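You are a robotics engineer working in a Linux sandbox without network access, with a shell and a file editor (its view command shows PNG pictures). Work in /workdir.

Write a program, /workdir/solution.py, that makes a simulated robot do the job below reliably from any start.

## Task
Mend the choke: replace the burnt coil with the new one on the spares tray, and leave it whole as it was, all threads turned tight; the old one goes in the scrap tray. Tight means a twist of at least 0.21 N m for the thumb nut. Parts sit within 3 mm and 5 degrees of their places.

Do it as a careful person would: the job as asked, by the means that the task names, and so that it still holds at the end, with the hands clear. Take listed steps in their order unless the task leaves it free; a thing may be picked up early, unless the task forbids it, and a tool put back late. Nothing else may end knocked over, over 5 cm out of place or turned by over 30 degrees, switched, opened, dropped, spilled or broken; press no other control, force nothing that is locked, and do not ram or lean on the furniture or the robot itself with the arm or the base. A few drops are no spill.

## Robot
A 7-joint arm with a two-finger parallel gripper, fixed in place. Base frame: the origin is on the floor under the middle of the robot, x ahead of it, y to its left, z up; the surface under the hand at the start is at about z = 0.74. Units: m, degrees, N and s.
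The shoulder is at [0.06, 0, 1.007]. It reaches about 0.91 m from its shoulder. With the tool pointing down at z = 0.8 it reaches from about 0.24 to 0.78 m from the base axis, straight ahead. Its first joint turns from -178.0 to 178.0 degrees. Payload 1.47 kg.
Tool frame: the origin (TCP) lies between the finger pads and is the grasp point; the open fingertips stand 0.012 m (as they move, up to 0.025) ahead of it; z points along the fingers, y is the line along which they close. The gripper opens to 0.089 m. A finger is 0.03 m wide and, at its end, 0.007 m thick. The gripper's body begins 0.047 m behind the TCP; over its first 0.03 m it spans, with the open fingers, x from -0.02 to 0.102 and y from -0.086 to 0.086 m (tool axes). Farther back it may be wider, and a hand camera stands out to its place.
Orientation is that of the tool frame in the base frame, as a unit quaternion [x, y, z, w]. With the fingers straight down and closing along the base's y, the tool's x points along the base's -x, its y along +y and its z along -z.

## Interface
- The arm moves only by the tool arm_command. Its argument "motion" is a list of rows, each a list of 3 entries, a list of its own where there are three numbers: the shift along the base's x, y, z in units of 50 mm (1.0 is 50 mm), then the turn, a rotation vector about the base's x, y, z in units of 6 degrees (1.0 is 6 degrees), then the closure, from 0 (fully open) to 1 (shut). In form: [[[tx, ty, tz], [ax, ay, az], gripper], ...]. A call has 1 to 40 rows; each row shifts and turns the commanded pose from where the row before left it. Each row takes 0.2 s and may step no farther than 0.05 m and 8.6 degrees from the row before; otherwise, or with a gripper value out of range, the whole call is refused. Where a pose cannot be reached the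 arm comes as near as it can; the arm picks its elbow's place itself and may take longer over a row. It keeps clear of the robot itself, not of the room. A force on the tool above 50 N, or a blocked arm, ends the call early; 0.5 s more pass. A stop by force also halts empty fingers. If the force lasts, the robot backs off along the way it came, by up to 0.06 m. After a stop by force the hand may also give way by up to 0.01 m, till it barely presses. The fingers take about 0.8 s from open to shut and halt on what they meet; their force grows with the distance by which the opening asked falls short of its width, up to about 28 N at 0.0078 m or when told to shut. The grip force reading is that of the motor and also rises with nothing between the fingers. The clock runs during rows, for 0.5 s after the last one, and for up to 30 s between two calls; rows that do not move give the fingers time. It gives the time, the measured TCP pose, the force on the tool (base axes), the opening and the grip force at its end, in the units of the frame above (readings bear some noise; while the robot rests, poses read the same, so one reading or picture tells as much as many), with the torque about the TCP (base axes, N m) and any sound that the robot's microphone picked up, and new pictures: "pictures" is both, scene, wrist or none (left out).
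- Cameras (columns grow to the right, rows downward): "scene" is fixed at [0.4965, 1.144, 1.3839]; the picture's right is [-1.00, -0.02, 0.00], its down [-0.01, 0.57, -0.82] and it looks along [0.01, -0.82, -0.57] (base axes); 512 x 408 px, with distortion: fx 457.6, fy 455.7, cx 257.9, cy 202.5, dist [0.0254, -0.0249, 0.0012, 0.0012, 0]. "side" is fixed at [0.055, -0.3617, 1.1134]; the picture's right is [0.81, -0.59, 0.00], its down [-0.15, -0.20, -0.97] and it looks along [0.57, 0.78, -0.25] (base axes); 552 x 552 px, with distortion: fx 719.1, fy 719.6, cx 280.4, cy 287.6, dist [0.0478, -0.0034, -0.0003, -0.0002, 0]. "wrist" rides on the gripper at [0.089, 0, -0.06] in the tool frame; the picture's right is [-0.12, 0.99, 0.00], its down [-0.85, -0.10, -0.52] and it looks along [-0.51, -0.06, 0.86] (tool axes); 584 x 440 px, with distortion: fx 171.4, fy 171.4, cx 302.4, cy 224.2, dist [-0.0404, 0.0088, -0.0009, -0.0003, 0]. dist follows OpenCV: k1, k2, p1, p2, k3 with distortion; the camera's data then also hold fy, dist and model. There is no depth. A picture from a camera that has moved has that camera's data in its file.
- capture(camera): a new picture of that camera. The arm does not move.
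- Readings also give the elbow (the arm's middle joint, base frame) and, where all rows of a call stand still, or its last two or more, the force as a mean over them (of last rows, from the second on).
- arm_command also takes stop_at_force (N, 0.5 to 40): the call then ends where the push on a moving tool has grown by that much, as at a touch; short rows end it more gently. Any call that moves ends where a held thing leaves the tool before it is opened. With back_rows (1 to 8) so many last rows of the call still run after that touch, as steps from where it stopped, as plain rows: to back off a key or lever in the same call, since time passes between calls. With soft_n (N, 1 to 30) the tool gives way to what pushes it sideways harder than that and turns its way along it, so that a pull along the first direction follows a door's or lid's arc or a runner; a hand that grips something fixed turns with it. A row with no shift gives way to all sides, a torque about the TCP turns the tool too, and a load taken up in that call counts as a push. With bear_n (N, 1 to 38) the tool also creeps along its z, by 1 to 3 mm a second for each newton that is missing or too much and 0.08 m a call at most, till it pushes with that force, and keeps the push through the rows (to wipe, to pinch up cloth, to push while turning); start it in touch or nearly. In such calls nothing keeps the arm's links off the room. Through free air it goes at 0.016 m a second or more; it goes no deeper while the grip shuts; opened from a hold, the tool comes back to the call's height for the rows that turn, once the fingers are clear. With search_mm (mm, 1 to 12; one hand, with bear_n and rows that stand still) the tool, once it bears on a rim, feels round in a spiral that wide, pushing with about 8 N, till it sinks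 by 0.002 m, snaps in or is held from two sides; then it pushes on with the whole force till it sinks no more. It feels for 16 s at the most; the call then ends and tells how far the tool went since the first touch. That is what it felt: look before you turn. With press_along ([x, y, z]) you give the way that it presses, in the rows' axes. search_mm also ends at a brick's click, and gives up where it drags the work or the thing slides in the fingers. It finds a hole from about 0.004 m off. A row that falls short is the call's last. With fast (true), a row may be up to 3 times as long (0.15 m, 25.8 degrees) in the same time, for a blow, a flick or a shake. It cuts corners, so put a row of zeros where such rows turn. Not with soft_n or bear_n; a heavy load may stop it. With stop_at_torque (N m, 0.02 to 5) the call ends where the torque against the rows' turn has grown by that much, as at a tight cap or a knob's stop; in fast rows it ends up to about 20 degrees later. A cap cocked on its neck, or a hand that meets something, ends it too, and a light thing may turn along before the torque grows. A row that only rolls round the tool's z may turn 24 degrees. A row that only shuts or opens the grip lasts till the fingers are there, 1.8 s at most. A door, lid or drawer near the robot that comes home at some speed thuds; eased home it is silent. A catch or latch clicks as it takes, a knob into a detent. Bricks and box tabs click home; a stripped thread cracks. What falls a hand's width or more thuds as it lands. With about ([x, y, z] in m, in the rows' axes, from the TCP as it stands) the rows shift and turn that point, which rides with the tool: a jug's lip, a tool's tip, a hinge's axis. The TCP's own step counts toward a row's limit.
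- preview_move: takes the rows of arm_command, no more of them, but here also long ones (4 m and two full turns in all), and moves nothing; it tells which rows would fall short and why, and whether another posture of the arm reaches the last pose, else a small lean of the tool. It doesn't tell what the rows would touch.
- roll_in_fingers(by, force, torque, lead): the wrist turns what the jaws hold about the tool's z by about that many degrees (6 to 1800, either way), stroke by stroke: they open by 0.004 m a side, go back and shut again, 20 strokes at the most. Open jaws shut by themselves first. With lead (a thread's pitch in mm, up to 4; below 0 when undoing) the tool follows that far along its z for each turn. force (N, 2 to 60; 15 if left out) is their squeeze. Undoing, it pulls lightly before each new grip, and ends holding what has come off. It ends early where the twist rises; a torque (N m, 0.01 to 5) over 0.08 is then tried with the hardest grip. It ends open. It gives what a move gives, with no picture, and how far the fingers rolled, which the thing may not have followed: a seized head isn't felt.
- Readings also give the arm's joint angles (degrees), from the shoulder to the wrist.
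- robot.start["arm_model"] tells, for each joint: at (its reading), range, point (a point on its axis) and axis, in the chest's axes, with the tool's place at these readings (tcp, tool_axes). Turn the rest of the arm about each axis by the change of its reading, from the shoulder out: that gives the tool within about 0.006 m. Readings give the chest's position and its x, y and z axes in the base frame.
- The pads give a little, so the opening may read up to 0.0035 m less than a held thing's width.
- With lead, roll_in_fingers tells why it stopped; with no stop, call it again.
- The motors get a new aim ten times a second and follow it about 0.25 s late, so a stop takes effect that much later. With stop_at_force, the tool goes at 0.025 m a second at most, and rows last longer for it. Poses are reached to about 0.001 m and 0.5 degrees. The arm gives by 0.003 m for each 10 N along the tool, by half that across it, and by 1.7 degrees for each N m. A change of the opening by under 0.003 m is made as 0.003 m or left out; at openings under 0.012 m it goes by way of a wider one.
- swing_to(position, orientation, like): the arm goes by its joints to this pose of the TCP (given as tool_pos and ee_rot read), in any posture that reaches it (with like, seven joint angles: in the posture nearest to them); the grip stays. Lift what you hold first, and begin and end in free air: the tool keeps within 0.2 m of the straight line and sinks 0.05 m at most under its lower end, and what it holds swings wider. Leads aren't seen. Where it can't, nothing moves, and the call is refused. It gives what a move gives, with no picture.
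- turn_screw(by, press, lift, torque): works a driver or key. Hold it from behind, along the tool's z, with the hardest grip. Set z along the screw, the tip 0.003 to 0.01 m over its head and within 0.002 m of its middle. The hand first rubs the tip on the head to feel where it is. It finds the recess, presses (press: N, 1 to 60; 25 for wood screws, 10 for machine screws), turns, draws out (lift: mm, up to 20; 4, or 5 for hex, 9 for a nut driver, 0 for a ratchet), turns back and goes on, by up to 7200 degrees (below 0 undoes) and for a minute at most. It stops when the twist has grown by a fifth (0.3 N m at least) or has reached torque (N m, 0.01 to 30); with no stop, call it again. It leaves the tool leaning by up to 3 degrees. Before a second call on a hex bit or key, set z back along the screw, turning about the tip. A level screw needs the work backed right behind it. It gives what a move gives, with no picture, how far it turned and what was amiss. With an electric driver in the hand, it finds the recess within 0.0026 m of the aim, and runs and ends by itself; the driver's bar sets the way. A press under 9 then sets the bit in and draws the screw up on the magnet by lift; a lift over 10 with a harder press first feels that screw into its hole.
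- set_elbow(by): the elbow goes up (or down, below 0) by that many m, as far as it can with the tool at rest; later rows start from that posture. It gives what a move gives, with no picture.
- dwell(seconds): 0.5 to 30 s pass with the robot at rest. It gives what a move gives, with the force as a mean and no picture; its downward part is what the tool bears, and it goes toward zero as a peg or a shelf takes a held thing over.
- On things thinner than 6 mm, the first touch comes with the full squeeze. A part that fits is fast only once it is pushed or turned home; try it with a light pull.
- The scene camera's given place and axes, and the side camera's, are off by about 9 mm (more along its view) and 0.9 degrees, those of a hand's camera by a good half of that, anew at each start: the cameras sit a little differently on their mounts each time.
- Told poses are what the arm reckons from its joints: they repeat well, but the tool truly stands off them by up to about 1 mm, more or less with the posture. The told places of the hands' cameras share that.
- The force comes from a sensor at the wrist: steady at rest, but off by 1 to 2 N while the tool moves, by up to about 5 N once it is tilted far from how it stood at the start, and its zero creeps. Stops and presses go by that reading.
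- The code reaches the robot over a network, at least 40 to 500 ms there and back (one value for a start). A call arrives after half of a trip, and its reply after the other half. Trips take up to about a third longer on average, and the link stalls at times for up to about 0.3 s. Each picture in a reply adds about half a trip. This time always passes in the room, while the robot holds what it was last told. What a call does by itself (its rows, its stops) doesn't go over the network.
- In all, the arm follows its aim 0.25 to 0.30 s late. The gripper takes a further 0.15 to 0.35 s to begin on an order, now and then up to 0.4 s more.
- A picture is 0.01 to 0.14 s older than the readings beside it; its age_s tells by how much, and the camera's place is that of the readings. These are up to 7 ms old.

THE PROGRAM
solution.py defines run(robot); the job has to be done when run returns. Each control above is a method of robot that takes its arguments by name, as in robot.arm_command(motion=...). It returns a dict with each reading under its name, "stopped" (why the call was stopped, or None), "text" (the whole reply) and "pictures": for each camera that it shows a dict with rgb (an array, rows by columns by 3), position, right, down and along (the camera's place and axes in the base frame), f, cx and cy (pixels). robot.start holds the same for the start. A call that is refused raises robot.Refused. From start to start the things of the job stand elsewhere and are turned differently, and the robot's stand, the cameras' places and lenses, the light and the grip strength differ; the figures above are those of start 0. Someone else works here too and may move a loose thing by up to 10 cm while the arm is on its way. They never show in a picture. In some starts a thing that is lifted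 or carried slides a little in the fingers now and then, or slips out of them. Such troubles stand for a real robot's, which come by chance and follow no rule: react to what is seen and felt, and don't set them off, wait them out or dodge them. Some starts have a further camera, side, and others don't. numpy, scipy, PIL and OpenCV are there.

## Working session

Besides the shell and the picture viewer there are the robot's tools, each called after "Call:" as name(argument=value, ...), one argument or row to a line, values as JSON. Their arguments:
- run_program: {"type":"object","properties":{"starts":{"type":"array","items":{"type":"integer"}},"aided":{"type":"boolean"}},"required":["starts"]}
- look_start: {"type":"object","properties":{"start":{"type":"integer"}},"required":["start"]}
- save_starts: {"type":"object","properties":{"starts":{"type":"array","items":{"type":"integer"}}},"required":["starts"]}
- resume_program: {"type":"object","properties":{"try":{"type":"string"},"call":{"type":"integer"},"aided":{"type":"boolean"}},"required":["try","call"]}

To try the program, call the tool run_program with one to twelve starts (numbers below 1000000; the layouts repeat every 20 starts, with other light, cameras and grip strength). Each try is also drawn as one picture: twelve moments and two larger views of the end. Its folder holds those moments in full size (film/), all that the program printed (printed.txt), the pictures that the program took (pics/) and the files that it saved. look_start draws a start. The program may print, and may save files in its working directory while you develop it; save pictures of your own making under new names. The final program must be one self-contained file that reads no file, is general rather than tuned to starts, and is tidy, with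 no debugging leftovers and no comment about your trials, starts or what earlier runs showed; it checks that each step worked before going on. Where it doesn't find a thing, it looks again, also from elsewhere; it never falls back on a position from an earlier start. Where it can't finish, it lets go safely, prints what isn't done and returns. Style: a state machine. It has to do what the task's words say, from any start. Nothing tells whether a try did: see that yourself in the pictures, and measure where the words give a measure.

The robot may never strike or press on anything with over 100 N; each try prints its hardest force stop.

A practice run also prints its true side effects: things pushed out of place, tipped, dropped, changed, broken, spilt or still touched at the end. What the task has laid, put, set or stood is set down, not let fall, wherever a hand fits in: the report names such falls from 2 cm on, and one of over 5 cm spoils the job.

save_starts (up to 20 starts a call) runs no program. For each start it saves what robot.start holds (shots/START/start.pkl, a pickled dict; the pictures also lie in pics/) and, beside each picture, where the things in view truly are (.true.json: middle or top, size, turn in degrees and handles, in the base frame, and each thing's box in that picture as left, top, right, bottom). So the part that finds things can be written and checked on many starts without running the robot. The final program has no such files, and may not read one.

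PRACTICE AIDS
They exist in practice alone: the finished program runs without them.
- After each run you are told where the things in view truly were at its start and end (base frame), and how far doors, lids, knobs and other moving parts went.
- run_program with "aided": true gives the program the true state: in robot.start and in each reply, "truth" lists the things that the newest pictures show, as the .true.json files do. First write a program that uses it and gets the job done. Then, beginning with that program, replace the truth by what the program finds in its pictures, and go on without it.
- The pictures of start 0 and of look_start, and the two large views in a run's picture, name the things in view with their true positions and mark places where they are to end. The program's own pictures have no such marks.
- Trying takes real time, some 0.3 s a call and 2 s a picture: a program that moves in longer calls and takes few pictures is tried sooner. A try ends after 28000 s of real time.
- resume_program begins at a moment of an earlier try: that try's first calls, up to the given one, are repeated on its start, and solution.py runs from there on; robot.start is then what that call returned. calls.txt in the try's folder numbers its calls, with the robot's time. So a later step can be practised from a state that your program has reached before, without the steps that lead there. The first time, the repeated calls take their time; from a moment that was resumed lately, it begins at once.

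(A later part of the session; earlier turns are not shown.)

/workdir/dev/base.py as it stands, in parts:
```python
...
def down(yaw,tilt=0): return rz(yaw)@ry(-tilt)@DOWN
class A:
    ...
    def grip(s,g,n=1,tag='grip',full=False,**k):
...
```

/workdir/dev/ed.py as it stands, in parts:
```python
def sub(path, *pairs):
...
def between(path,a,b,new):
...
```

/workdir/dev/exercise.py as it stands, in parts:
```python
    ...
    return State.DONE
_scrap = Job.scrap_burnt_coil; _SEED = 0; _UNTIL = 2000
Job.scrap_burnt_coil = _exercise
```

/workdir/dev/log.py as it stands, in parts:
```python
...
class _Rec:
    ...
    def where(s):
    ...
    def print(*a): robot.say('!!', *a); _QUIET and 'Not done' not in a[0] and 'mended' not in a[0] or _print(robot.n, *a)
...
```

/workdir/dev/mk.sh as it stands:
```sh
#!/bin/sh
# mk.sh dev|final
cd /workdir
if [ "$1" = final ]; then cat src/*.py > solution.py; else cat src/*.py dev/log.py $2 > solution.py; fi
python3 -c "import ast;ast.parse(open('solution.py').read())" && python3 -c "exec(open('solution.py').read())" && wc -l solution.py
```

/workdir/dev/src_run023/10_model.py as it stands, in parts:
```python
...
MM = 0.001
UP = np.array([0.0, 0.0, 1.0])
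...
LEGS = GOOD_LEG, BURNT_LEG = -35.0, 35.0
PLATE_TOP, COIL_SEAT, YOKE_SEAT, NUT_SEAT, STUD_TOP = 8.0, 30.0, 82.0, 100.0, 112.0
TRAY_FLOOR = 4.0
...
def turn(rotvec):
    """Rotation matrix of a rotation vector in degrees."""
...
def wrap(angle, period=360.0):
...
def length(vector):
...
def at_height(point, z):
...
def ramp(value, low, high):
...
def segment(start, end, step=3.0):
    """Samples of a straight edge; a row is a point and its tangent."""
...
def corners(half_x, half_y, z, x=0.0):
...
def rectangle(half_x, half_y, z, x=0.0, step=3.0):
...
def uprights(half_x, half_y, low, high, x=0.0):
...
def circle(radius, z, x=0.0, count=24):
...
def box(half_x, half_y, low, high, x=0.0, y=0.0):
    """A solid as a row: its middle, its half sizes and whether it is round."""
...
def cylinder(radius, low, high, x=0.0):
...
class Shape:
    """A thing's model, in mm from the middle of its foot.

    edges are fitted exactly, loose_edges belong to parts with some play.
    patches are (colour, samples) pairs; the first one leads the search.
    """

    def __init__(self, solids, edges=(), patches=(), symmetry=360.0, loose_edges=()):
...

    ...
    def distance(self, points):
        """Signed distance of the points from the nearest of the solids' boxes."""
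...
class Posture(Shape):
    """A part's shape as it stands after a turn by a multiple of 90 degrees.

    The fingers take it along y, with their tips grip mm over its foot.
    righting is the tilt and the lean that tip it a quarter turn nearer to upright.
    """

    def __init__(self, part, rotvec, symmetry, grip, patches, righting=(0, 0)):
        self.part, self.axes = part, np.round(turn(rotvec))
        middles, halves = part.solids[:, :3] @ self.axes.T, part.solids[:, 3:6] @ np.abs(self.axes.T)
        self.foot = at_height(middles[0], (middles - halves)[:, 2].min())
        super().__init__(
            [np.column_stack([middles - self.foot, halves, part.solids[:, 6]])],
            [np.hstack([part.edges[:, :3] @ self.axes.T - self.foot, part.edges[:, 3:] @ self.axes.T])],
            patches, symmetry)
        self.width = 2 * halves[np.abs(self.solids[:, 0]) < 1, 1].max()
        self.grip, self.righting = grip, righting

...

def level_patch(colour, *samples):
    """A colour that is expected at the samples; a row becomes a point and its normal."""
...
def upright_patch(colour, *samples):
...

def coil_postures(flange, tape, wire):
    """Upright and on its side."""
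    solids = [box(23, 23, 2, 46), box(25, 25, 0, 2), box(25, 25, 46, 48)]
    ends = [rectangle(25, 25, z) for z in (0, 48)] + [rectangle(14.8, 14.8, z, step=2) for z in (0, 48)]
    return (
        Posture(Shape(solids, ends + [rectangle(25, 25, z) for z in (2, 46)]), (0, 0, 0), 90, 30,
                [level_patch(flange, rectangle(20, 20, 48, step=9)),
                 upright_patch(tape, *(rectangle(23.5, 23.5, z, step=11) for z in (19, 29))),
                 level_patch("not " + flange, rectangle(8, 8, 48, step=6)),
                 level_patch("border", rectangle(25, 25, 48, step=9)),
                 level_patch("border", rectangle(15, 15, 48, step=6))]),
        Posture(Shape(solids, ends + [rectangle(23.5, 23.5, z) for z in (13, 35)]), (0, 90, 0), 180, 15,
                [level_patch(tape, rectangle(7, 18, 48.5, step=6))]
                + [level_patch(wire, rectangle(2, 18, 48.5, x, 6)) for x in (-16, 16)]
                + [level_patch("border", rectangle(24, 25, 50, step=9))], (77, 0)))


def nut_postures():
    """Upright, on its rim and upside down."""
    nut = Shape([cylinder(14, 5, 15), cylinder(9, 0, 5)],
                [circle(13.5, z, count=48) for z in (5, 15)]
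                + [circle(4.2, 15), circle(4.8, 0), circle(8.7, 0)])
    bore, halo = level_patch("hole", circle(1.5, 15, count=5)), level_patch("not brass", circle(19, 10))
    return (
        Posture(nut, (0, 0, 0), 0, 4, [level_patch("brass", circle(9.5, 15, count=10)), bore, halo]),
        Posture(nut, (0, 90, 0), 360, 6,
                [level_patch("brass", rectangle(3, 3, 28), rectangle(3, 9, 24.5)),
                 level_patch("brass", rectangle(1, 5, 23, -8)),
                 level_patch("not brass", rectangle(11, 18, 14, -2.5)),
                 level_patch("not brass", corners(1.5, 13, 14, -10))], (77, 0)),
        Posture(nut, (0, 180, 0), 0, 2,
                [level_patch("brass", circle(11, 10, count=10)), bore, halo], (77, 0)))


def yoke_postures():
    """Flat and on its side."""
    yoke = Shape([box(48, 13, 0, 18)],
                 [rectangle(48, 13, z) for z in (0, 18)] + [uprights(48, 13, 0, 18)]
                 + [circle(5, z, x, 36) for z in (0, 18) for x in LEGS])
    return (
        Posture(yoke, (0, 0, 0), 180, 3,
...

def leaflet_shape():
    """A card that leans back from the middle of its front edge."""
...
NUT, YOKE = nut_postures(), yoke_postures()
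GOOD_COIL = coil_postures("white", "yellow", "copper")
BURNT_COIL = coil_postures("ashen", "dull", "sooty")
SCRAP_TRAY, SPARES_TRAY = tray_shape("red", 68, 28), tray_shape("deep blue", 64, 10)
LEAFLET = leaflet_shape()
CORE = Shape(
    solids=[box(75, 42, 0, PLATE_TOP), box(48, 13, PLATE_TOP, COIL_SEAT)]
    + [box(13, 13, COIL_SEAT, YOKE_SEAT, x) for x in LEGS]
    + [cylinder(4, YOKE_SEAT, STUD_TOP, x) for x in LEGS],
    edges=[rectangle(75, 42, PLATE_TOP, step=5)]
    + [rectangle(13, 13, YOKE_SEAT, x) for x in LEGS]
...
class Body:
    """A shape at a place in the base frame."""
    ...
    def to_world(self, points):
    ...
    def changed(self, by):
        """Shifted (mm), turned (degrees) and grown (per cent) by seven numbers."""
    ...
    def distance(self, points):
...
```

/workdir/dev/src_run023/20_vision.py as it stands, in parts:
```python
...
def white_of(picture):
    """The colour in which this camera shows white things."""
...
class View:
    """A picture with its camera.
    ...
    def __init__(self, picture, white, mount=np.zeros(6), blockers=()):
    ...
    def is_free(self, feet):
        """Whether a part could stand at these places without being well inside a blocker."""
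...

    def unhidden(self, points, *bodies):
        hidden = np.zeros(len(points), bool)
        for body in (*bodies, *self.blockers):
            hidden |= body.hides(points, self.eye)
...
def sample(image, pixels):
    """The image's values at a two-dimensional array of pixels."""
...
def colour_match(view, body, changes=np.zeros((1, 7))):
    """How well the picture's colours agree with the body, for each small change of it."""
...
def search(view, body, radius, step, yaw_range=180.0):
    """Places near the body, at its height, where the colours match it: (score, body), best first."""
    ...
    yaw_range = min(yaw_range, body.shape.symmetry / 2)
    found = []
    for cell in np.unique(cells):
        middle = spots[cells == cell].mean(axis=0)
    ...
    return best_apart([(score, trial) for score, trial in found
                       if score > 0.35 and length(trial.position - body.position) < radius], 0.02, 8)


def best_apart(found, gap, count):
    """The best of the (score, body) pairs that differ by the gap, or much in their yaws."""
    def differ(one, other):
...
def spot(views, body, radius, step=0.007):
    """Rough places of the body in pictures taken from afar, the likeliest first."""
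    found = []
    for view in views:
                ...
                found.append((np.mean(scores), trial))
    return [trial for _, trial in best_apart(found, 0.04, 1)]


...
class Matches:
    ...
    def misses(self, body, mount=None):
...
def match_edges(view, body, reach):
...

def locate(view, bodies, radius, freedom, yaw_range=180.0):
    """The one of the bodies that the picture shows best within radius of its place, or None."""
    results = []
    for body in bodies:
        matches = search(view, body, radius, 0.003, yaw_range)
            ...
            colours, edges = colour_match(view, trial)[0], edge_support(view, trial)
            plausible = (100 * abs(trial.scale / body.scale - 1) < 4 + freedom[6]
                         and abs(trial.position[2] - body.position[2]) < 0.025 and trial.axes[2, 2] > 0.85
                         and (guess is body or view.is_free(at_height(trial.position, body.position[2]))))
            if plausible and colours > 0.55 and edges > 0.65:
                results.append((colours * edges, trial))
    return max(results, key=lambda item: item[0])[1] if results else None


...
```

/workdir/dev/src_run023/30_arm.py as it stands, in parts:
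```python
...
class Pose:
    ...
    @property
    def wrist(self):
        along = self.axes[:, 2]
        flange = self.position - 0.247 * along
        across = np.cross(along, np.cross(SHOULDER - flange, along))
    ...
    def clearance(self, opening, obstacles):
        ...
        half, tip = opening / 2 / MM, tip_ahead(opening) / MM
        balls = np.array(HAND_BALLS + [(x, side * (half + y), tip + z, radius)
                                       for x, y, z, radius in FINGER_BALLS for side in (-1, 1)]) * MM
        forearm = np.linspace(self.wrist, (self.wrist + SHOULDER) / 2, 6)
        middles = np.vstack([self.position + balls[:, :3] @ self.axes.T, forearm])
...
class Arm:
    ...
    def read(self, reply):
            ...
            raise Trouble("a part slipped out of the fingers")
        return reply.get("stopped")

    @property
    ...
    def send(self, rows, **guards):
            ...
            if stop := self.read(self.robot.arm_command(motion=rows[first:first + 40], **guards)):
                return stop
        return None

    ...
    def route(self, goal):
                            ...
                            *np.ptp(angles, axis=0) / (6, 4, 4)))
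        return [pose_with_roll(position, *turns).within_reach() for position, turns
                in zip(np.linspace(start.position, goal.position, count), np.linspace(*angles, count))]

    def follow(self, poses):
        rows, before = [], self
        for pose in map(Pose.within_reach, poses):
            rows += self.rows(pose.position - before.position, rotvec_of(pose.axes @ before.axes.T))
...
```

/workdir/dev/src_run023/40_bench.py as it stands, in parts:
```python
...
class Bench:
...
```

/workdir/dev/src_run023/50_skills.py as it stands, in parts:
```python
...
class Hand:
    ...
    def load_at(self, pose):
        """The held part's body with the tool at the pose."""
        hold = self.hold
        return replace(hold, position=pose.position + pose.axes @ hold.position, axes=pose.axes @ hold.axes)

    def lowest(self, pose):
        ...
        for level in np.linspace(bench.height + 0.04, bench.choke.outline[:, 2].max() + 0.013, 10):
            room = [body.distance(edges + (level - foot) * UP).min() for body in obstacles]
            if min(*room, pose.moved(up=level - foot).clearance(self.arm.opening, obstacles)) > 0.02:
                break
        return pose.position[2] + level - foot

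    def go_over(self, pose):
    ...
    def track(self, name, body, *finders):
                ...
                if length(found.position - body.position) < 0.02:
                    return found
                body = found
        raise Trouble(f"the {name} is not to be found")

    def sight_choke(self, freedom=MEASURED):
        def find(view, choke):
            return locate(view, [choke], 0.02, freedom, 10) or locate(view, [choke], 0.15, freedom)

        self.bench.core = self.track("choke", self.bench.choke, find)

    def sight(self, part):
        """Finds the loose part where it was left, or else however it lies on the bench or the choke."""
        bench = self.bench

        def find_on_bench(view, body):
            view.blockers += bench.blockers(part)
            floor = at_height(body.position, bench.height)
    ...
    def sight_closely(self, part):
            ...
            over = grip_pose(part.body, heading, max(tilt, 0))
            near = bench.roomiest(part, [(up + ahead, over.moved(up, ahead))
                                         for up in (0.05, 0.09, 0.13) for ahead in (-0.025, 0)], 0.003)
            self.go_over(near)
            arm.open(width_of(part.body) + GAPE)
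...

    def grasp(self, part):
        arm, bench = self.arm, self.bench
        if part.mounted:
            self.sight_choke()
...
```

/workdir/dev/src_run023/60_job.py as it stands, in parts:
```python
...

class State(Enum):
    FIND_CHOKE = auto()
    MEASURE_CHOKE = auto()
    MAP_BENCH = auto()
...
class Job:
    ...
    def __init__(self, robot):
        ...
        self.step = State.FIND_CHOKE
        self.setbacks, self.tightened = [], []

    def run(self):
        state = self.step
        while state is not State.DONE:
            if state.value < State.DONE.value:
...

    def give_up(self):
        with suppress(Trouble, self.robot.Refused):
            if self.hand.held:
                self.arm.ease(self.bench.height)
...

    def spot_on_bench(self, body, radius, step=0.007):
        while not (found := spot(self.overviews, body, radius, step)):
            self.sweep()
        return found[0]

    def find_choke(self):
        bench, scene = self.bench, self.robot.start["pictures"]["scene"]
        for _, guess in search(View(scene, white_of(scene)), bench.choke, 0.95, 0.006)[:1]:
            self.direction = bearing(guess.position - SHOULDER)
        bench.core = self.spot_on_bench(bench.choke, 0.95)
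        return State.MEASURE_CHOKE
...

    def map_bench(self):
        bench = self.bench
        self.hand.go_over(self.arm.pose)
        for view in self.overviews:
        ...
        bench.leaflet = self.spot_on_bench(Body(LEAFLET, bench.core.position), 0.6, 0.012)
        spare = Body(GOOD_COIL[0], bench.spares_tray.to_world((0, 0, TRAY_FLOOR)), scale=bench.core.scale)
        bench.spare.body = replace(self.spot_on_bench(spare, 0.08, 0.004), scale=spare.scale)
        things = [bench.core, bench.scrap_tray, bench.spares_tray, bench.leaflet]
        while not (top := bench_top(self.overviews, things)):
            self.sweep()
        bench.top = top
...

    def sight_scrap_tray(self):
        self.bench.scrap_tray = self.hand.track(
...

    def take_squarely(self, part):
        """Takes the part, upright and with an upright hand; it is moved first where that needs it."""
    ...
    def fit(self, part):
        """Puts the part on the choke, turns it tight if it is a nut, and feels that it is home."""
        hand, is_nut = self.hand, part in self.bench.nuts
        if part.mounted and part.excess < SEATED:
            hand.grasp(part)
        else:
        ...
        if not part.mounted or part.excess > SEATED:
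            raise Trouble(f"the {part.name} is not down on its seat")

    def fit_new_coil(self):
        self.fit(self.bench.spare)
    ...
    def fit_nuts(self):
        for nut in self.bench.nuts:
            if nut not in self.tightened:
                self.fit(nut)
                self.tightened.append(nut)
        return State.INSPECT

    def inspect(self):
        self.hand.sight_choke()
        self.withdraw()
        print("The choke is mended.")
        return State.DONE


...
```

```bash
cd /workdir/dev && cat > t16.py <<'E'
from vis import *
import re
def one(d):
    run,s=map(int,re.findall(r'\d+',d.split('/')[-1])); L=logs(run,s)
    o=next(o for o in L if 'others' in o and o['others'][2] is not None and 'sweep' not in o['tag']); b=bench_of(o)
    V=[wview(x,o['mount']) for x in L if 'sweep' in x['tag']]
    sc=lambda body:max(colour_match(v,body)[0] for v in V)
    return s,len(V),sc(replace(b.core,shape=WHOLE)),sc(b.scrap_tray),sc(b.spares_tray),sc(b.leaflet),sc(b.spare.body)
R=np.array(pmap(one,[d for r in sys.argv[1:] for d in glob.glob(f'/workdir/runs/{int(r):03d}_start*')]))
for i,n in enumerate('views choke scrap spares leaflet spare'.split(),1):
    k=np.argsort(R[:,i]*(-1 if i==1 else 1))[:5]; print(n,[(int(R[j,0]),round(float(R[j,i]),2)) for j in k],'median',np.median(R[:,i]).round(2))
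E
python3 t16.py 20 21 22 23; cd ..; python3 - <<'E'
import re,glob,collections
S=collections.defaultdict(list); none=collections.Counter()
for f in glob.glob('/workdir/runs/02[03]_start*/trace.txt'):
    s=f.split('start')[-1].split('/')[0]; n=0
    for l in open(f):
        if l[0]=='#': n=l.split()[0]; tag=l.split()[-1].split('/')[0]
        m=re.match(r'\s+locate (\S+) r(\S+) .*col (\S+) edge (\S+)',l)
        if m: S[m[1]+' '+m[2]].append((float(m[3]),float(m[4]),s+n))
        m=re.match(r'\s+locate (\S+) r(\S+) NONE',l)
        if m: none[m[1]+' '+m[2]+' '+tag[:9]]+=1
for k,v in sorted(S.items()):
    if len(v)>8: print(k,len(v),'col',sorted((a,c) for a,b,c in v)[:3],'edge',sorted((b,c) for a,b,c in v)[:3])
print(dict(none))
E
```

```text
views [(35, 3.0), (37, 3.0), (20, 3.0), (21, 3.0), (38, 3.0)] median 3.0
choke [(19, 0.79), (50, 0.8), (48, 0.81), (13, 0.81), (10, 0.82)] median 0.87
scrap [(11, 0.96), (11, 0.97), (7, 0.99), (7, 0.99), (51, 1.0)] median 1.0
spares [(15, 0.84), (41, 0.85), (48, 0.92), (6, 0.92), (5, 0.93)] median 0.97
leaflet [(14, 0.87), (17, 0.89), (48, 0.97), (44, 0.98), (5, 0.98)] median 1.0
spare [(37, 0.85), (41, 0.86), (15, 0.86), (51, 0.87), (11, 0.87)] median 0.93
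BURNT_COIL[0] 0.02 18 col [(0.71, '37#242'), (0.72, '20#191'), (0.72, '21#192')] edge [(0.92, '39#240'), (0.93, '37#242'), (0.94, '41#194')]
CHOKE 0.02 308 col [(0.64, '48#33'), (0.64, '48#9'), (0.66, '42#9')] edge [(0.65, '21#390'), (0.65, '35#9'), (0.67, '21#311')]
GOOD_COIL[0] 0.015 38 col [(0.58, '39#250'), (0.81, '35#233'), (0.82, '37#254')] edge [(0.86, '45#222'), (0.88, '37#254'), (0.89, '39#250')]
GOOD_COIL[0] 0.02 58 col [(0.73, '38#218'), (0.74, '20#197'), (0.79, '37#275')] edge [(0.83, '37#279'), (0.84, '49#228'), (0.86, '42#272')]
NUT[0] 0.015 38 col [(0.99, '40#295'), (1.0, '20#291'), (1.0, '20#366')] edge [(0.99, '37#360'), (1.0, '20#291'), (1.0, '20#366')]
NUT[0] 0.02 73 col [(0.98, '51#175'), (0.98, '51#330'), (0.99, '45#168')] edge [(0.97, '37#105'), (0.99, '39#174'), (1.0, '20#147')]
YOKE[0] 0.015 18 col [(0.9, '50#263'), (0.93, '40#261'), (0.96, '49#264')] edge [(0.82, '37#328'), (0.82, '41#268'), (0.85, '50#263')]
YOKE[0] 0.02 40 col [(0.9, '50#259'), (0.94, '50#170'), (0.97, '41#264')] edge [(0.76, '21#273'), (0.8, '41#171'), (0.84, '37#323')]
{'NUT[0] 0.015 fit_nuts': 2, 'NUT[0] 0.02 fit_nuts': 3, 'CHOKE 0.02 measure_c': 6, 'CHOKE 0.15 measure_c': 1, 'YOKE[0] 0.015 fit_yoke': 5, 'YOKE[0] 0.02 fit_yoke': 2, 'GOOD_COIL[0] 0.015 fit_new_c': 4, 'GOOD_COIL[0] 0.02 fit_new_c': 3, 'CHOKE 0.02 fit_new_c': 1}
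```

```bash
cd /workdir; python3 - <<'E'
import re,glob,collections,numpy as np
R=[]
for f in glob.glob('/workdir/runs/02[0-3]_start*/trace.txt')+glob.glob('/workdir/runs/017_start*/trace.txt'):
    s=f.split('/')[-2].replace('_start',':'); v=[]; none=0
    for l in open(f):
        if l[0]=='#': tag=l.split()[-1].split('/')[0]
        m=re.match(r'\s+locate CHOKE r(\S+) .*col (\S+) edge (\S+)',l)
        if m and 'measure' not in tag: v.append((float(m[2]),float(m[3])))
        none+=bool(re.match(r'\s+locate CHOKE r0.15 NONE',l))
    v=np.array(v); R.append((v[:,1].min(),np.median(v[:,1]).round(2),v[:,0].min(),none,s))
for r in sorted(R)[:10]: print(*r)
print([(r[-1],r[3]) for r in R if r[3]])
E
grep -B1 -A1 "locate CHOKE r0.02 NONE" runs/02[03]_start*/trace.txt | grep -A2 fit_new | cut -c1-170; grep "locate CHOKE" runs/020_start21/trace.txt | sed 's/.*col/col/' | tr '\n' ' '
```

```text
0.65 0.72 0.72 0 020:21
0.66 0.73 0.78 0 021:10
0.66 0.74 0.68 6 017:21
0.66 0.86 0.64 1 017:26
0.69 0.76 0.79 0 017:27
0.69 0.79 0.79 0 021:9
0.7 0.78 0.79 0 023:49
0.7 0.83 0.79 0 021:7
0.7 0.89 0.71 0 021:3
0.71 0.79 0.8 0 022:17
[('023:41', 1), ('021:5', 1), ('022:15', 1), ('022:14', 1), ('017:26', 1), ('017:21', 6), ('017:35', 1)]
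runs/020_start21/trace.txt-#225 PICTURE 25 fit_new_coil/fit/take_squarely/sight_choke/track/look_over/look
runs/020_start21/trace.txt:    locate CHOKE r0.02 NONE 0.1s
runs/020_start21/trace.txt-    locate CHOKE r0.15 [0.4538 0.5402 0.7325] yaw 24.7 sc 1.072 moved [ 0.3  0.1 -0. ] col 0.78 edge 0.71 1.3s
col 0.78 edge 0.90 0.2s col 0.83 edge 0.82 0.2s col 0.77 edge 0.74 0.2s col 0.73 edge 0.81 0.2s col 0.74 edge 0.89 0.2s col 0.79 edge 0.82 0.2s col 0.86 edge 0.90 0.2s col 0.77 edge 0.78 0.2s col 0.75 edge 0.78 0.1s col 0.74 edge 0.81 0.2s col 0.72 edge 0.74 0.1s col 0.79 edge 0.71 0.1s     locate CHOKE r0.02 NONE 0.1s col 0.78 edge 0.71 1.3s col 0.74 edge 0.70 0.1s col 0.76 edge 0.67 0.2s col 0.78 edge 0.65 0.1s col 0.81 edge 0.73 0.2s 
```

```bash
cd /workdir/dev && cat > /tmp/a.py <<'E'
from vis import *
ims=[]
for run,s,n in ((20,21,390),(20,21,225),(21,10,None)):
    L=logs(run,s); o=next(o for o in L if o['n']==n) if n else [o for o in L if 'sight_choke' in o['tag']][4]
    b=bench_of(o); v=wview(o); c=fit([v],b.choke,MEASURED); m=match_edges(v,c,2)
    ok=np.abs(m.misses(c))<1.2; print(s,len(ok),ok.mean().round(2),ramp(m.contrasts,.007,.02).mean().round(2),edge_support(v,c).round(2))
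    ims.append(crop(o,c.position+.05*UP,.085,380))
    # false fits
    rng=np.random.default_rng(1); F=[]
    for k in range(40):
        by=np.zeros(7); by[:2]=rng.normal(size=2)*14; by[5]=rng.normal()*14
        t=fit([v],c.changed(by),MEASURED)
        if length(t.position-c.position)>.003 or abs(wrap(t.yaw-c.yaw))>3: F.append((round(float(edge_support(v,t)),2),round(float(colour_match(v,t)[0]),2)))
    print(sorted(F)[::-1][:6])
sheet(ims,3)
E
python3 -c "import sys;sys.path.insert(0,'.');exec(open('/tmp/a.py').read())"
```

```text
21 555 0.65 0.99 0.65
[(0.46, 0.58), (0.42, 0.56), (0.38, 0.75), (0.38, 0.63), (0.38, 0.44), (0.37, 0.73)]
21 461 0.64 0.97 0.63
[(0.57, 0.81), (0.41, 0.78), (0.39, 0.58), (0.39, 0.57), (0.37, 0.66), (0.36, 0.76)]
10 580 0.86 0.99 0.86
[(0.51, 0.74), (0.37, 0.75), (0.37, 0.66), (0.36, 0.75), (0.35, 0.66), (0.32, 0.53)]
```

View /workdir/view/a.png

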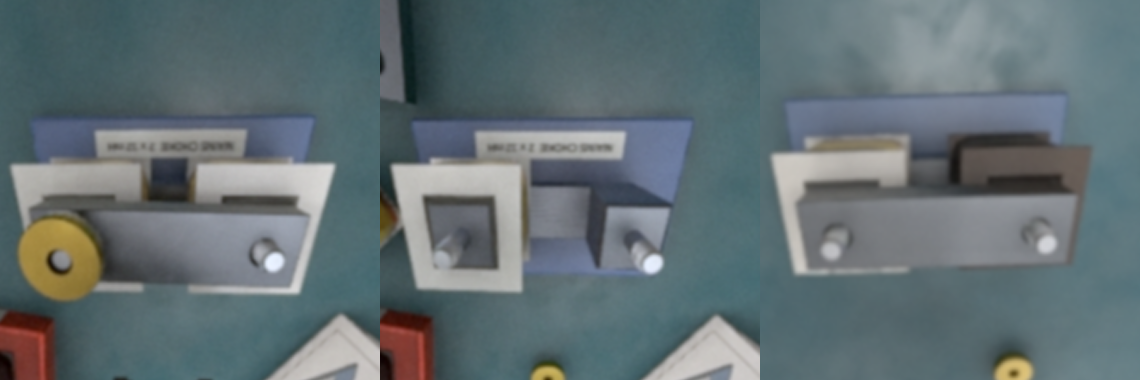

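```bash
cd /workdir && dev/mk.sh final && awk 'length>105' solution.py | wc -l; awk 'length>100' solution.py | wc -l; awk '{ if (length>m) m=length } END {print m}' solution.py; python3 -m pyflakes solution.py 2>&1 | head; python3 -m pycodestyle --version; python3 - <<'E'
import ast,re,collections
s=open('/workdir/solution.py').read(); t=ast.parse(s)
words=collections.Counter(re.findall(r'[A-Za-z_]\w*',s))
nodoc=[]
for n in ast.walk(t):
    if isinstance(n,(ast.FunctionDef,ast.ClassDef)):
        if words[n.name]<2 and n.name.upper() not in words: print('unused',n.name)
        if not ast.get_docstring(n) and n.end_lineno-n.lineno>3 and n.name!='__init__': nodoc.append(n.name)
    if isinstance(n,ast.Name) and isinstance(n.ctx,ast.Store) and words[n.id]<2: print('unused var',n.id,n.lineno)
print(nodoc)
for c in re.findall(r'^        "([a-z ]+)":',s,re.M):
    if s.count('"'+c+'"')<2 and s.count('"not '+c+'"')<1: print('colour',c)
E
awk 'length>105 {print FILENAME":"FNR": "length}' src/*.py | tr '\n' ' '
```

```text
1576 solution.py
8
43
111
python3.13: No module named pyflakes
['tray_shape', 'State', 'unhidden', 'wrist', 'follow', 'sight_choke', 'grasp', 'run', 'give_up', 'find_choke', 'map_bench', 'scrap_burnt_coil', 'fit_nuts', 'inspect', 'find_on_bench']
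src/20_vision.py:271: 106 src/20_vision.py:272: 106 src/40_bench.py:113: 108 src/50_skills.py:18: 109 src/50_skills.py:38: 108 src/50_skills.py:121: 106 src/60_job.py:136: 106 src/60_job.py:173: 111 
python3.13: No module named pycodestyle
```

```bash
cd /workdir/dev && python3 - <<'E'
from ed import *
sub('src/20_vision.py',
'''    """Rough places of the body in pictures taken from afar, the likeliest first."""
''','''    """The body at its likeliest place in pictures taken from afar, or None."""
''',
'''    return [trial for _, trial in best_apart(found, 0.04, 1)]
''','''    return best_of(found)
''',
'''def best_apart(found, gap, count):
''','''def best_of(found):
    """The body of the best (score, body) pair, or None."""
    return max(found, key=lambda item: item[0], default=(0, None))[1]


def best_apart(found, gap=0.02, count=8):
''',
'''                       if score > 0.35 and length(trial.position - body.position) < radius], 0.02, 8)
''','''                       if score > 0.35 and length(trial.position - body.position) < radius])
''',
'''def locate(view, bodies, radius, freedom, yaw_range=180.0):
''','''def locate(view, bodies, radius, freedom, yaw_range=180.0, least_support=0.65):
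''',
'''    results = []
''','''    found = []
''',
'''            plausible = (100 * abs(trial.scale / body.scale - 1) < 4 + freedom[6]
                         and abs(trial.position[2] - body.position[2]) < 0.025 and trial.axes[2, 2] > 0.85
                         and (guess is body or view.is_free(at_height(trial.position, body.position[2]))))
            if plausible and colours > 0.55 and edges > 0.65:
                results.append((colours * edges, trial))
    return max(results, key=lambda item: item[0])[1] if results else None
''','''            foot = at_height(trial.position, body.position[2])
            plausible = (100 * abs(trial.scale / body.scale - 1) < 4 + freedom[6]
                         and length(trial.position - foot) < 0.025 and trial.axes[2, 2] > 0.85
                         and (guess is body or view.is_free(foot)))
            if plausible and colours > 0.55 and edges > least_support:
                found.append((colours * edges, trial))
    return best_of(found)
''')
sub('src/50_skills.py',
'''    def sight_choke(self, freedom=MEASURED):
        def find(view, choke):
            return locate(view, [choke], 0.02, freedom, 10) or locate(view, [choke], 0.15, freedom)

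        self.bench.core = self.track("choke", self.bench.choke, find)
''','''    def sight_choke(self, freedom=MEASURED):
        """Finds the choke with the parts that should be on it."""
        def find(view, choke):
            return (locate(view, [choke], 0.02, freedom, yaw_range=10)
                    or locate(view, [choke], 0.15, freedom, least_support=0.57))

        self.bench.core = self.track("choke", self.bench.choke, find)

    def sight_scrap_tray(self):
        self.bench.scrap_tray = self.track("scrap tray", self.bench.scrap_tray,
                                           lambda view, tray: spot([view], tray, 0.15))
''')
between('src/60_job.py','    def sight_scrap_tray(self):','    def take_squarely','''    def is_scrapped(self):
        """Whether the burnt coil, where it was last seen, is inside the scrap tray."""
        self.hand.sight_scrap_tray()
        return self.bench.in_tray(self.bench.burnt.body, self.bench.scrap_tray)

    def scrap_burnt_coil(self):
        """Stands the burnt coil in the middle of the scrap tray."""
        bench, hand = self.bench, self.hand
        hand.sight_scrap_tray()
        self.take_off(bench.burnt)
        middle = bench.scrap_tray.to_world((0, 0, TRAY_FLOOR))
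        hand.set_down(hand.standing_on(upright_pose(middle, bench.scrap_tray.yaw, 90)))
        if not self.is_scrapped():
            raise Trouble("the burnt coil is not in the scrap tray")
        return State.FIT_NEW_COIL

''')
sub('src/60_job.py',
'''        self.setbacks, self.tightened = [], []
''','''        self.setbacks, self.fitted = [], []
''',
'''    def spot_on_bench(self, body, radius, step=0.007):
''','''    def spot_on_bench(self, body, radius, step=0.007):
        """Looks round until the body is spotted."""
''',
'''        return found[0]
''','''        return found
''',
'''    def find_choke(self):
        bench, scene = self.bench, self.robot.start["pictures"]["scene"]
        for _, guess in search(View(scene, white_of(scene)), bench.choke, 0.95, 0.006)[:1]:
''','''    def find_choke(self):
        """Looks for the choke with the hand's camera, first where the scene camera shows it."""
        bench, scene = self.bench, self.robot.start["pictures"]["scene"]
        if guess := best_of(search(View(scene, white_of(scene)), bench.choke, 0.95, 0.006)):
''',
'''    def map_bench(self):
''','''    def map_bench(self):
        """Finds the trays, the spare, the leaflet and the bench's edge."""
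''',
'''        spare = Body(GOOD_COIL[0], bench.spares_tray.to_world((0, 0, TRAY_FLOOR)), scale=bench.core.scale)
        bench.spare.body = replace(self.spot_on_bench(spare, 0.08, 0.004), scale=spare.scale)
''','''        spare = Body(GOOD_COIL[0], bench.spares_tray.to_world((0, 0, TRAY_FLOOR)),
                     scale=bench.core.scale)
        spare = spot(self.overviews, spare, 0.08, 0.004) or spare
        bench.spare.body = replace(spare, scale=bench.core.scale)
''',
'''        """Puts the part on the choke, turns it tight if it is a nut, and feels that it is home."""
''','''        """Puts the part on the choke, turns it tight if it is a nut, and feels that it is home."""
        if part in self.fitted:
            return
''',
'''            raise Trouble(f"the {part.name} is not down on its seat")
''','''            raise Trouble(f"the {part.name} is not down on its seat")
        self.fitted.append(part)
''',
'''            if nut not in self.tightened:
                self.fit(nut)
                self.tightened.append(nut)
''','''            self.fit(nut)
''',
'''    def inspect(self):
''','''    def inspect(self):
        """Sees that the burnt coil is still in its tray and that the choke is whole."""
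        self.hand.sight(self.bench.burnt)
        if not self.is_scrapped():
            return State.SCRAP_BURNT_COIL
''',
'''    def run(self):
''','''    def run(self):
        """Goes from state to state; a step that fails is begun anew, up to a limit."""
''',
'''    def give_up(self):
''','''    def give_up(self):
        """Puts down what is held, clears the hand and tells what is left to do."""
''')
E
cd ..; awk 'length>100 {print FILENAME":"FNR":"$0}' src/*.py | sed 's#src/##; s#_[a-z]*.py##'
```

```text
10:163:        middles, halves = part.solids[:, :3] @ self.axes.T, part.solids[:, 3:6] @ np.abs(self.axes.T)
10:167:            [np.hstack([part.edges[:, :3] @ self.axes.T - self.foot, part.edges[:, 3:] @ self.axes.T])],
10:194:    ends = [rectangle(25, 25, z) for z in (0, 48)] + [rectangle(14.8, 14.8, z, step=2) for z in (0, 48)]
10:202:        Posture(Shape(solids, ends + [rectangle(23.5, 23.5, z) for z in (13, 35)]), (0, 90, 0), 180, 15,
10:213:    bore, halo = level_patch("hole", circle(1.5, 15, count=5)), level_patch("not brass", circle(19, 10))
10:215:        Posture(nut, (0, 0, 0), 0, 4, [level_patch("brass", circle(9.5, 15, count=10)), bore, halo]),
10:248:                 level_patch("not " + colour, rectangle(half + 12, half + 12, height / 2, step=12))],
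20:126:    """Places near the body, at its height, where the colours match it: (score, body), best first."""
20:208:    trust = np.where(np.arange(len(edges)) < len(body.shape.edges), 1.0, min(1.0, 0.03 * reach ** 2))
20:219:    profile = np.mean([sample(view.rgb, across + k * tangents[:, None]) for k in (-1, 0, 1)], axis=0)
30:78:                                       for x, y, z, radius in FINGER_BALLS for side in (-1, 1)]) * MM
30:113:        if "left the tool" in str(reply.get("stopped")) or self.opening < self.gripped_width - 0.007:
30:120:        heading, lean, dip = Rotation.from_matrix(self.axes @ DOWNWARD).as_euler("ZXY", degrees=True)
30:166:        """Slowly to a pose among the things; after a touch close to it the hand stays just clear."""
30:200:                in zip(np.linspace(start.position, goal.position, count), np.linspace(*angles, count))]
30:211:        """By the joints to a pose, with the elbow up and the forearm untwisted; tells if it could."""
30:223:        A straight move with a steeply tilted hand can turn the forearm over, so there the arm swings.
40:74:        """The obstacles that can hide the part, and a slab that rules out what lies before the bench."""
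40:112:            failures = sum(abs(wrap(pose.heading - other, 180)) < 20 for other in part.failed_headings)
40:113:            cost = abs(tilt - best_tilt) + 2 * misfit + abs(along) / 2 + abs(pose.roll) / 40 + 60 * failures
40:128:        """The cheapest of the (cost, pose) pairs with enough room on the way down, or else with most."""
40:130:        for _, pose in sorted((item for item in poses if item[1].reachable), key=lambda item: item[0]):
50:18:FEELERS = sorted(product(np.arange(-4.5, 5, 1.5), (0, -1.3, 1.3)), key=lambda by: np.hypot(by[0], 2 * by[1]))
50:38:        return replace(hold, position=pose.position + pose.axes @ hold.position, axes=pose.axes @ hold.axes)
50:41:        """The least height at which the hand passes the pose; a load goes no higher than it must."""
50:49:            if min(*room, pose.moved(up=level - foot).clearance(self.arm.opening, obstacles)) > 0.02:
50:74:                across = upright_pose(body.position, body.yaw + 90, min(body.shape.symmetry, 180) or 1)
50:97:        """Finds the loose part where it was left, or else however it lies on the bench or the choke."""
50:108:            ledges = [bench.core.to_world((0, 0, height)) for height in (COIL_SEAT, YOKE_SEAT, NUT_SEAT)]
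50:114:        """Brings the open hand close over the loose part, sees just how it lies, and gives the grip."""
50:120:                                         for up in (0.05, 0.09, 0.13) for ahead in (-0.025, 0)], 0.003)
50:127:            body = (level and locate(view, bench.ways_to_lie(part, at_height(place, level)), 0.015, LEVEL)
50:141:        """How far above its place the fingertips meet the mounted part's top; None if they don't."""
50:188:        self.hold = Body(part.body.shape, (part.body.position - arm.position) @ arm.axes * (1, 0, 1),
50:240:        """Lowers the held part over its leg or stud as far as it goes, feeling for it if need be."""
60:49:                state = State.RECOVER if self.setbacks.count(self.step) < MAX_SETBACKS else State.GIVE_UP
60:195:        """Takes the part, upright and with an upright hand; it is moved first where that needs it."""
```

```bash
cd /workdir/dev && cat > sig.py <<'E'
from vis import *
import hashlib
h=hashlib.md5()
for s in (*NUT,*YOKE,*GOOD_COIL,*BURNT_COIL,SCRAP_TRAY,SPARES_TRAY,LEAFLET,CORE,WHOLE):
    for a in (s.solids,s.edges,s.loose_edges,*[p for c,p in s.patches]): h.update(np.round(a,6).tobytes())
    h.update(repr(([c for c,p in s.patches],float(s.symmetry),getattr(s,'grip',0),getattr(s,'righting',0),getattr(s,'width',0))).encode())
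h.update(np.array(FEELERS).tobytes()); print(h.hexdigest())
E
python3 sig.py; python3 - <<'E'
from ed import *
between('src/10_model.py','    def __init__(self, part, rotvec, symmetry','        self.width = 2','''    def __init__(self, part, rotvec, symmetry, grip, patches, righting=(0, 0)):
        self.part, self.axes = part, np.round(turn(rotvec))
        middles = part.solids[:, :3] @ self.axes.T
        halves = part.solids[:, 3:6] @ np.abs(self.axes.T)
        points, tangents = part.edges[:, :3] @ self.axes.T, part.edges[:, 3:] @ self.axes.T
        self.foot = at_height(middles[0], (middles - halves)[:, 2].min())
        super().__init__([np.column_stack([middles - self.foot, halves, part.solids[:, 6]])],
                         [np.hstack([points - self.foot, tangents])], patches, symmetry)
''')
between('src/10_model.py','def coil_postures(','def leaflet_shape','''def coil_postures(flange, tape, wire):
    """A coil of these colours, upright and on its side."""
    solids = [box(23, 23, 2, 46), box(25, 25, 0, 2), box(25, 25, 46, 48)]
    ends = ([rectangle(25, 25, z) for z in (0, 48)]
            + [rectangle(14.8, 14.8, z, step=2) for z in (0, 48)])
    upright = Posture(
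        Shape(solids, ends + [rectangle(25, 25, z) for z in (2, 46)]),
        rotvec=(0, 0, 0), symmetry=90, grip=30,
        patches=[level_patch(flange, rectangle(20, 20, 48, step=9)),
                 upright_patch(tape, *(rectangle(23.5, 23.5, z, step=11) for z in (19, 29))),
                 level_patch("not " + flange, rectangle(8, 8, 48, step=6)),
                 level_patch("border", rectangle(25, 25, 48, step=9)),
                 level_patch("border", rectangle(15, 15, 48, step=6))])
    on_side = Posture(
        Shape(solids, ends + [rectangle(23.5, 23.5, z) for z in (13, 35)]),
        rotvec=(0, 90, 0), symmetry=180, grip=15, righting=(77, 0),
        patches=[level_patch(tape, rectangle(7, 18, 48.5, step=6)),
                 *(level_patch(wire, rectangle(2, 18, 48.5, x, step=6)) for x in (-16, 16)),
                 level_patch("border", rectangle(24, 25, 50, step=9))])
    return upright, on_side


def nut_postures():
    """A thumb nut upright, on its rim and upside down."""
    nut = Shape([cylinder(14, 5, 15), cylinder(9, 0, 5)],
                [circle(13.5, z, count=48) for z in (5, 15)]
                + [circle(4.2, 15), circle(4.8, 0), circle(8.7, 0)])
    bore = level_patch("hole", circle(1.5, 15, count=5))
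    halo = level_patch("not brass", circle(19, 10))
    upright = Posture(
        nut, rotvec=(0, 0, 0), symmetry=0, grip=4,
        patches=[level_patch("brass", circle(9.5, 15, count=10)), bore, halo])
    on_rim = Posture(
        nut, rotvec=(0, 90, 0), symmetry=360, grip=6, righting=(77, 0),
        patches=[level_patch("brass", rectangle(3, 3, 28), rectangle(3, 9, 24.5)),
                 level_patch("brass", rectangle(1, 5, 23, -8)),
                 level_patch("not brass", rectangle(11, 18, 14, -2.5)),
                 level_patch("not brass", corners(1.5, 13, 14, -10))])
    upside_down = Posture(
        nut, rotvec=(0, 180, 0), symmetry=0, grip=2, righting=(77, 0),
        patches=[level_patch("brass", circle(11, 10, count=10)), bore, halo])
    return upright, on_rim, upside_down


def yoke_postures():
    """The yoke flat and on its side."""
    yoke = Shape([box(48, 13, 0, 18)],
                 [rectangle(48, 13, z) for z in (0, 18)] + [uprights(48, 13, 0, 18)]
                 + [circle(5, z, x, 36) for z in (0, 18) for x in LEGS])
    flat = Posture(
        yoke, rotvec=(0, 0, 0), symmetry=180, grip=3,
        patches=[*(level_patch("hole", circle(2, 18, x, 5)) for x in LEGS),
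                 level_patch("steel", rectangle(20, 7, 18, step=8))])
    on_side = Posture(
        yoke, rotvec=(90, 0, 0), symmetry=180, grip=17, righting=(0, 46),
        patches=[level_patch("steel", rectangle(42, 3, 26, step=8)),
                 *(level_patch("border", segment((-48, y, 26), (48, y, 26), 10)) for y in (-9, 9)),
                 *(level_patch("border", segment((x, -6, 26), (x, 6, 26), 4)) for x in (-48, 48))])
    return flat, on_side


def tray_shape(colour, half, height):
    """A square tray with a low rim."""
    rim, inside, outside = half - 2, half - 10, half + 12
    return Shape(
        solids=[box(half, half, 0, TRAY_FLOOR),
                *(box(2, half, 0, height, x=x) for x in (-rim, rim)),
                *(box(half, 2, 0, height, y=y) for y in (-rim, rim))],
        patches=[level_patch(colour, rectangle(inside, inside, height, step=12)),
                 level_patch("not " + colour, rectangle(outside, outside, height / 2, step=12))],
        symmetry=90.0)


''')
sub('src/10_model.py',
'''    patches are (colour, samples) pairs; the first one leads the search.
''','''    patches are (colour, samples) pairs; the first one leads the search.
    symmetry is the least turn after which it looks the same, 0 if it is round.
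''')
sub('src/20_vision.py',
'''    """Places near the body, at its height, where the colours match it: (score, body), best first."""
''','''    """(score, body) pairs for the places at the body's height where the colours match it."""
''',
'''    trust = np.where(np.arange(len(edges)) < len(body.shape.edges), 1.0, min(1.0, 0.03 * reach ** 2))
''','''    firm = np.arange(len(edges)) < len(body.shape.edges)
    trust = np.where(firm, 1.0, min(1.0, 0.03 * reach ** 2))
''',
'''    profile = np.mean([sample(view.rgb, across + k * tangents[:, None]) for k in (-1, 0, 1)], axis=0)
    profile = np.sqrt(profile + 0.05)
''','''    strips = [sample(view.rgb, across + k * tangents[:, None]) for k in (-1, 0, 1)]
    profile = np.sqrt(np.mean(strips, axis=0) + 0.05)
''',
'''    def unhidden(self, points, *bodies):
''','''    def unhidden(self, points, *bodies):
        """Which of the points are hidden neither by the bodies nor by a blocker."""
''')
sub('src/30_arm.py',
'''        balls = np.array(HAND_BALLS + [(x, side * (half + y), tip + z, radius)
                                       for x, y, z, radius in FINGER_BALLS for side in (-1, 1)]) * MM
''','''        fingers = [(x, side * (half + y), tip + z, radius)
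                   for x, y, z, radius in FINGER_BALLS for side in (-1, 1)]
        balls = np.array(HAND_BALLS + fingers) * MM
''',
'''    def wrist(self):
''','''    def wrist(self):
        """Where the forearm ends."""
''',
'''        if "left the tool" in str(reply.get("stopped")) or self.opening < self.gripped_width - 0.007:
''','''        stop = reply.get("stopped")
        if "left the tool" in str(stop) or self.opening < self.gripped_width - 0.007:
''',
'''        return reply.get("stopped")
''','''        return stop
''',
'''        heading, lean, dip = Rotation.from_matrix(self.axes @ DOWNWARD).as_euler("ZXY", degrees=True)
''','''        turned = Rotation.from_matrix(self.axes @ DOWNWARD)
        heading, lean, dip = turned.as_euler("ZXY", degrees=True)
''',
'''"""Slowly to a pose among the things; after a touch close to it the hand stays just clear."""''',
'''"""Slowly to a pose among the things; after a touch near it the hand stays just clear."""''',
'''        return [pose_with_roll(position, *turns).within_reach() for position, turns
                in zip(np.linspace(start.position, goal.position, count), np.linspace(*angles, count))]
''','''        positions = np.linspace(start.position, goal.position, count)
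        return [pose_with_roll(position, *turns).within_reach()
                for position, turns in zip(positions, np.linspace(*angles, count))]
''',
'''    def follow(self, poses):
''','''    def follow(self, poses):
        """Through free air from pose to pose."""
''',
'''"""By the joints to a pose, with the elbow up and the forearm untwisted; tells if it could."""''',
'''"""By the joints to a pose, elbow up and forearm untwisted; tells if it could."""''',
'''        A straight move with a steeply tilted hand can turn the forearm over, so there the arm swings.
''','''        With a steeply tilted hand the arm swings, as a straight move can turn the forearm over.
''')
sub('src/40_bench.py',
'''"""The obstacles that can hide the part, and a slab that rules out what lies before the bench."""''',
'''"""The obstacles that can hide the part, and a slab that blots out what is off the bench."""''',
'''            failures = sum(abs(wrap(pose.heading - other, 180)) < 20 for other in part.failed_headings)
            cost = abs(tilt - best_tilt) + 2 * misfit + abs(along) / 2 + abs(pose.roll) / 40 + 60 * failures
            grips[pose] = cost, along
''','''            failures = sum(abs(wrap(pose.heading - old, 180)) < 20 for old in part.failed_headings)
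            cost = abs(tilt - best_tilt) + 2 * misfit + abs(along) / 2 + abs(pose.roll) / 40
            grips[pose] = cost + 60 * failures, along
''',
'''"""The cheapest of the (cost, pose) pairs with enough room on the way down, or else with most."""''',
'''"""The cheapest of the (cost, pose) pairs with enough room on the way down, or else most."""''',
'''        for _, pose in sorted((item for item in poses if item[1].reachable), key=lambda item: item[0]):
''','''        poses = [(cost, pose) for cost, pose in poses if pose.reachable]
        for _, pose in sorted(poses, key=lambda item: item[0]):
''')
sub('src/50_skills.py',
'''FEELERS = sorted(product(np.arange(-4.5, 5, 1.5), (0, -1.3, 1.3)), key=lambda by: np.hypot(by[0], 2 * by[1]))
''','''FEELERS = sorted(product(np.arange(-4.5, 5, 1.5), (0, -1.3, 1.3)),
                 key=lambda by: np.hypot(by[0], 2 * by[1]))
''',
'''        hold = self.hold
        return replace(hold, position=pose.position + pose.axes @ hold.position, axes=pose.axes @ hold.axes)
''','''        return replace(self.hold, position=pose.position + pose.axes @ self.hold.position,
                       axes=pose.axes @ self.hold.axes)
''',
'''"""The least height at which the hand passes the pose; a load goes no higher than it must."""''',
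'''"""The least height at which the hand passes the pose; a load is carried low."""''',
'''            room = [body.distance(edges + (level - foot) * UP).min() for body in obstacles]
            if min(*room, pose.moved(up=level - foot).clearance(self.arm.opening, obstacles)) > 0.02:
                break
        return pose.position[2] + level - foot
''','''            rise = level - foot
            room = [body.distance(edges + rise * UP).min() for body in obstacles]
            if min(*room, pose.moved(up=rise).clearance(self.arm.opening, obstacles)) > 0.02:
                break
        return pose.position[2] + rise
''',
'''                across = upright_pose(body.position, body.yaw + 90, min(body.shape.symmetry, 180) or 1)
''','''                period = min(body.shape.symmetry, 180) or 1
                across = upright_pose(body.position, body.yaw + 90, period)
''',
'''"""Finds the loose part where it was left, or else however it lies on the bench or the choke."""''',
'''"""Finds the loose part as it was left, or else however it lies on the bench or choke."""''',
'''            ledges = [bench.core.to_world((0, 0, height)) for height in (COIL_SEAT, YOKE_SEAT, NUT_SEAT)]
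''','''            ledges = [bench.core.to_world((0, 0, z)) for z in (COIL_SEAT, YOKE_SEAT, NUT_SEAT)]
''',
'''"""Brings the open hand close over the loose part, sees just how it lies, and gives the grip."""''',
'''"""Brings the open hand close over the loose part, sees how it lies and gives the grip."""''',
'''            near = bench.roomiest(part, [(up + ahead, over.moved(up, ahead))
                                         for up in (0.05, 0.09, 0.13) for ahead in (-0.025, 0)], 0.003)
''','''            offsets = product((0.05, 0.09, 0.13), (-0.025, 0))
            near = bench.roomiest(part, [(sum(by), over.moved(*by)) for by in offsets], 0.003)
''',
'''            body = (level and locate(view, bench.ways_to_lie(part, at_height(place, level)), 0.015, LEVEL)
''','''            on_floor = bench.ways_to_lie(part, at_height(place, level)) if level else []
            body = (locate(view, on_floor, 0.015, LEVEL)
''',
'''"""How far above its place the fingertips meet the mounted part's top; None if they don't."""''',
'''"""How far above its place the fingertips meet the mounted part's top, or None."""''',
'''    def grasp(self, part):
''','''    def grasp(self, part):
        """Sights the part, on the choke or loose, and shuts the fingers on it."""
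''',
'''        self.hold = Body(part.body.shape, (part.body.position - arm.position) @ arm.axes * (1, 0, 1),
                         Pose(arm.position, 0, arm.pose.tilt).axes.T, bench.core.scale)
''','''        centred = (part.body.position - arm.position) @ arm.axes * (1, 0, 1)
        squared = Pose(arm.position, 0, arm.pose.tilt).axes.T
        self.hold = Body(part.body.shape, centred, squared, bench.core.scale)
''',
'''"""Lowers the held part over its leg or stud as far as it goes, feeling for it if need be."""''',
'''"""Feels for the held part's leg or stud and lowers it over that as far as it goes."""''')
sub('src/60_job.py',
'''                state = State.RECOVER if self.setbacks.count(self.step) < MAX_SETBACKS else State.GIVE_UP
''','''                hopeless = self.setbacks.count(self.step) >= MAX_SETBACKS
                state = State.GIVE_UP if hopeless else State.RECOVER
''',
'''"""Takes the part, upright and with an upright hand; it is moved first where that needs it."""''',
'''"""Takes the part, upright and with an upright hand; it is moved first if need be."""''',
'''class State(Enum):
''','''class State(Enum):
    """The steps of the job in their order, and after DONE the two ways out of trouble."""
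''')
E
python3 sig.py; cd ..; awk 'length>100 {print FILENAME":"FNR":"$0}' src/*.py; dev/mk.sh final
```

```text
7b01b41018ab3579cddb06ac2c80c718
7b01b41018ab3579cddb06ac2c80c718
1632 solution.py
```

```bash
cd /workdir && sed -i 's/_SEED = 0/_SEED = 1/' dev/exercise.py && dev/mk.sh dev dev/exercise.py
```

```text
1726 solution.py
```

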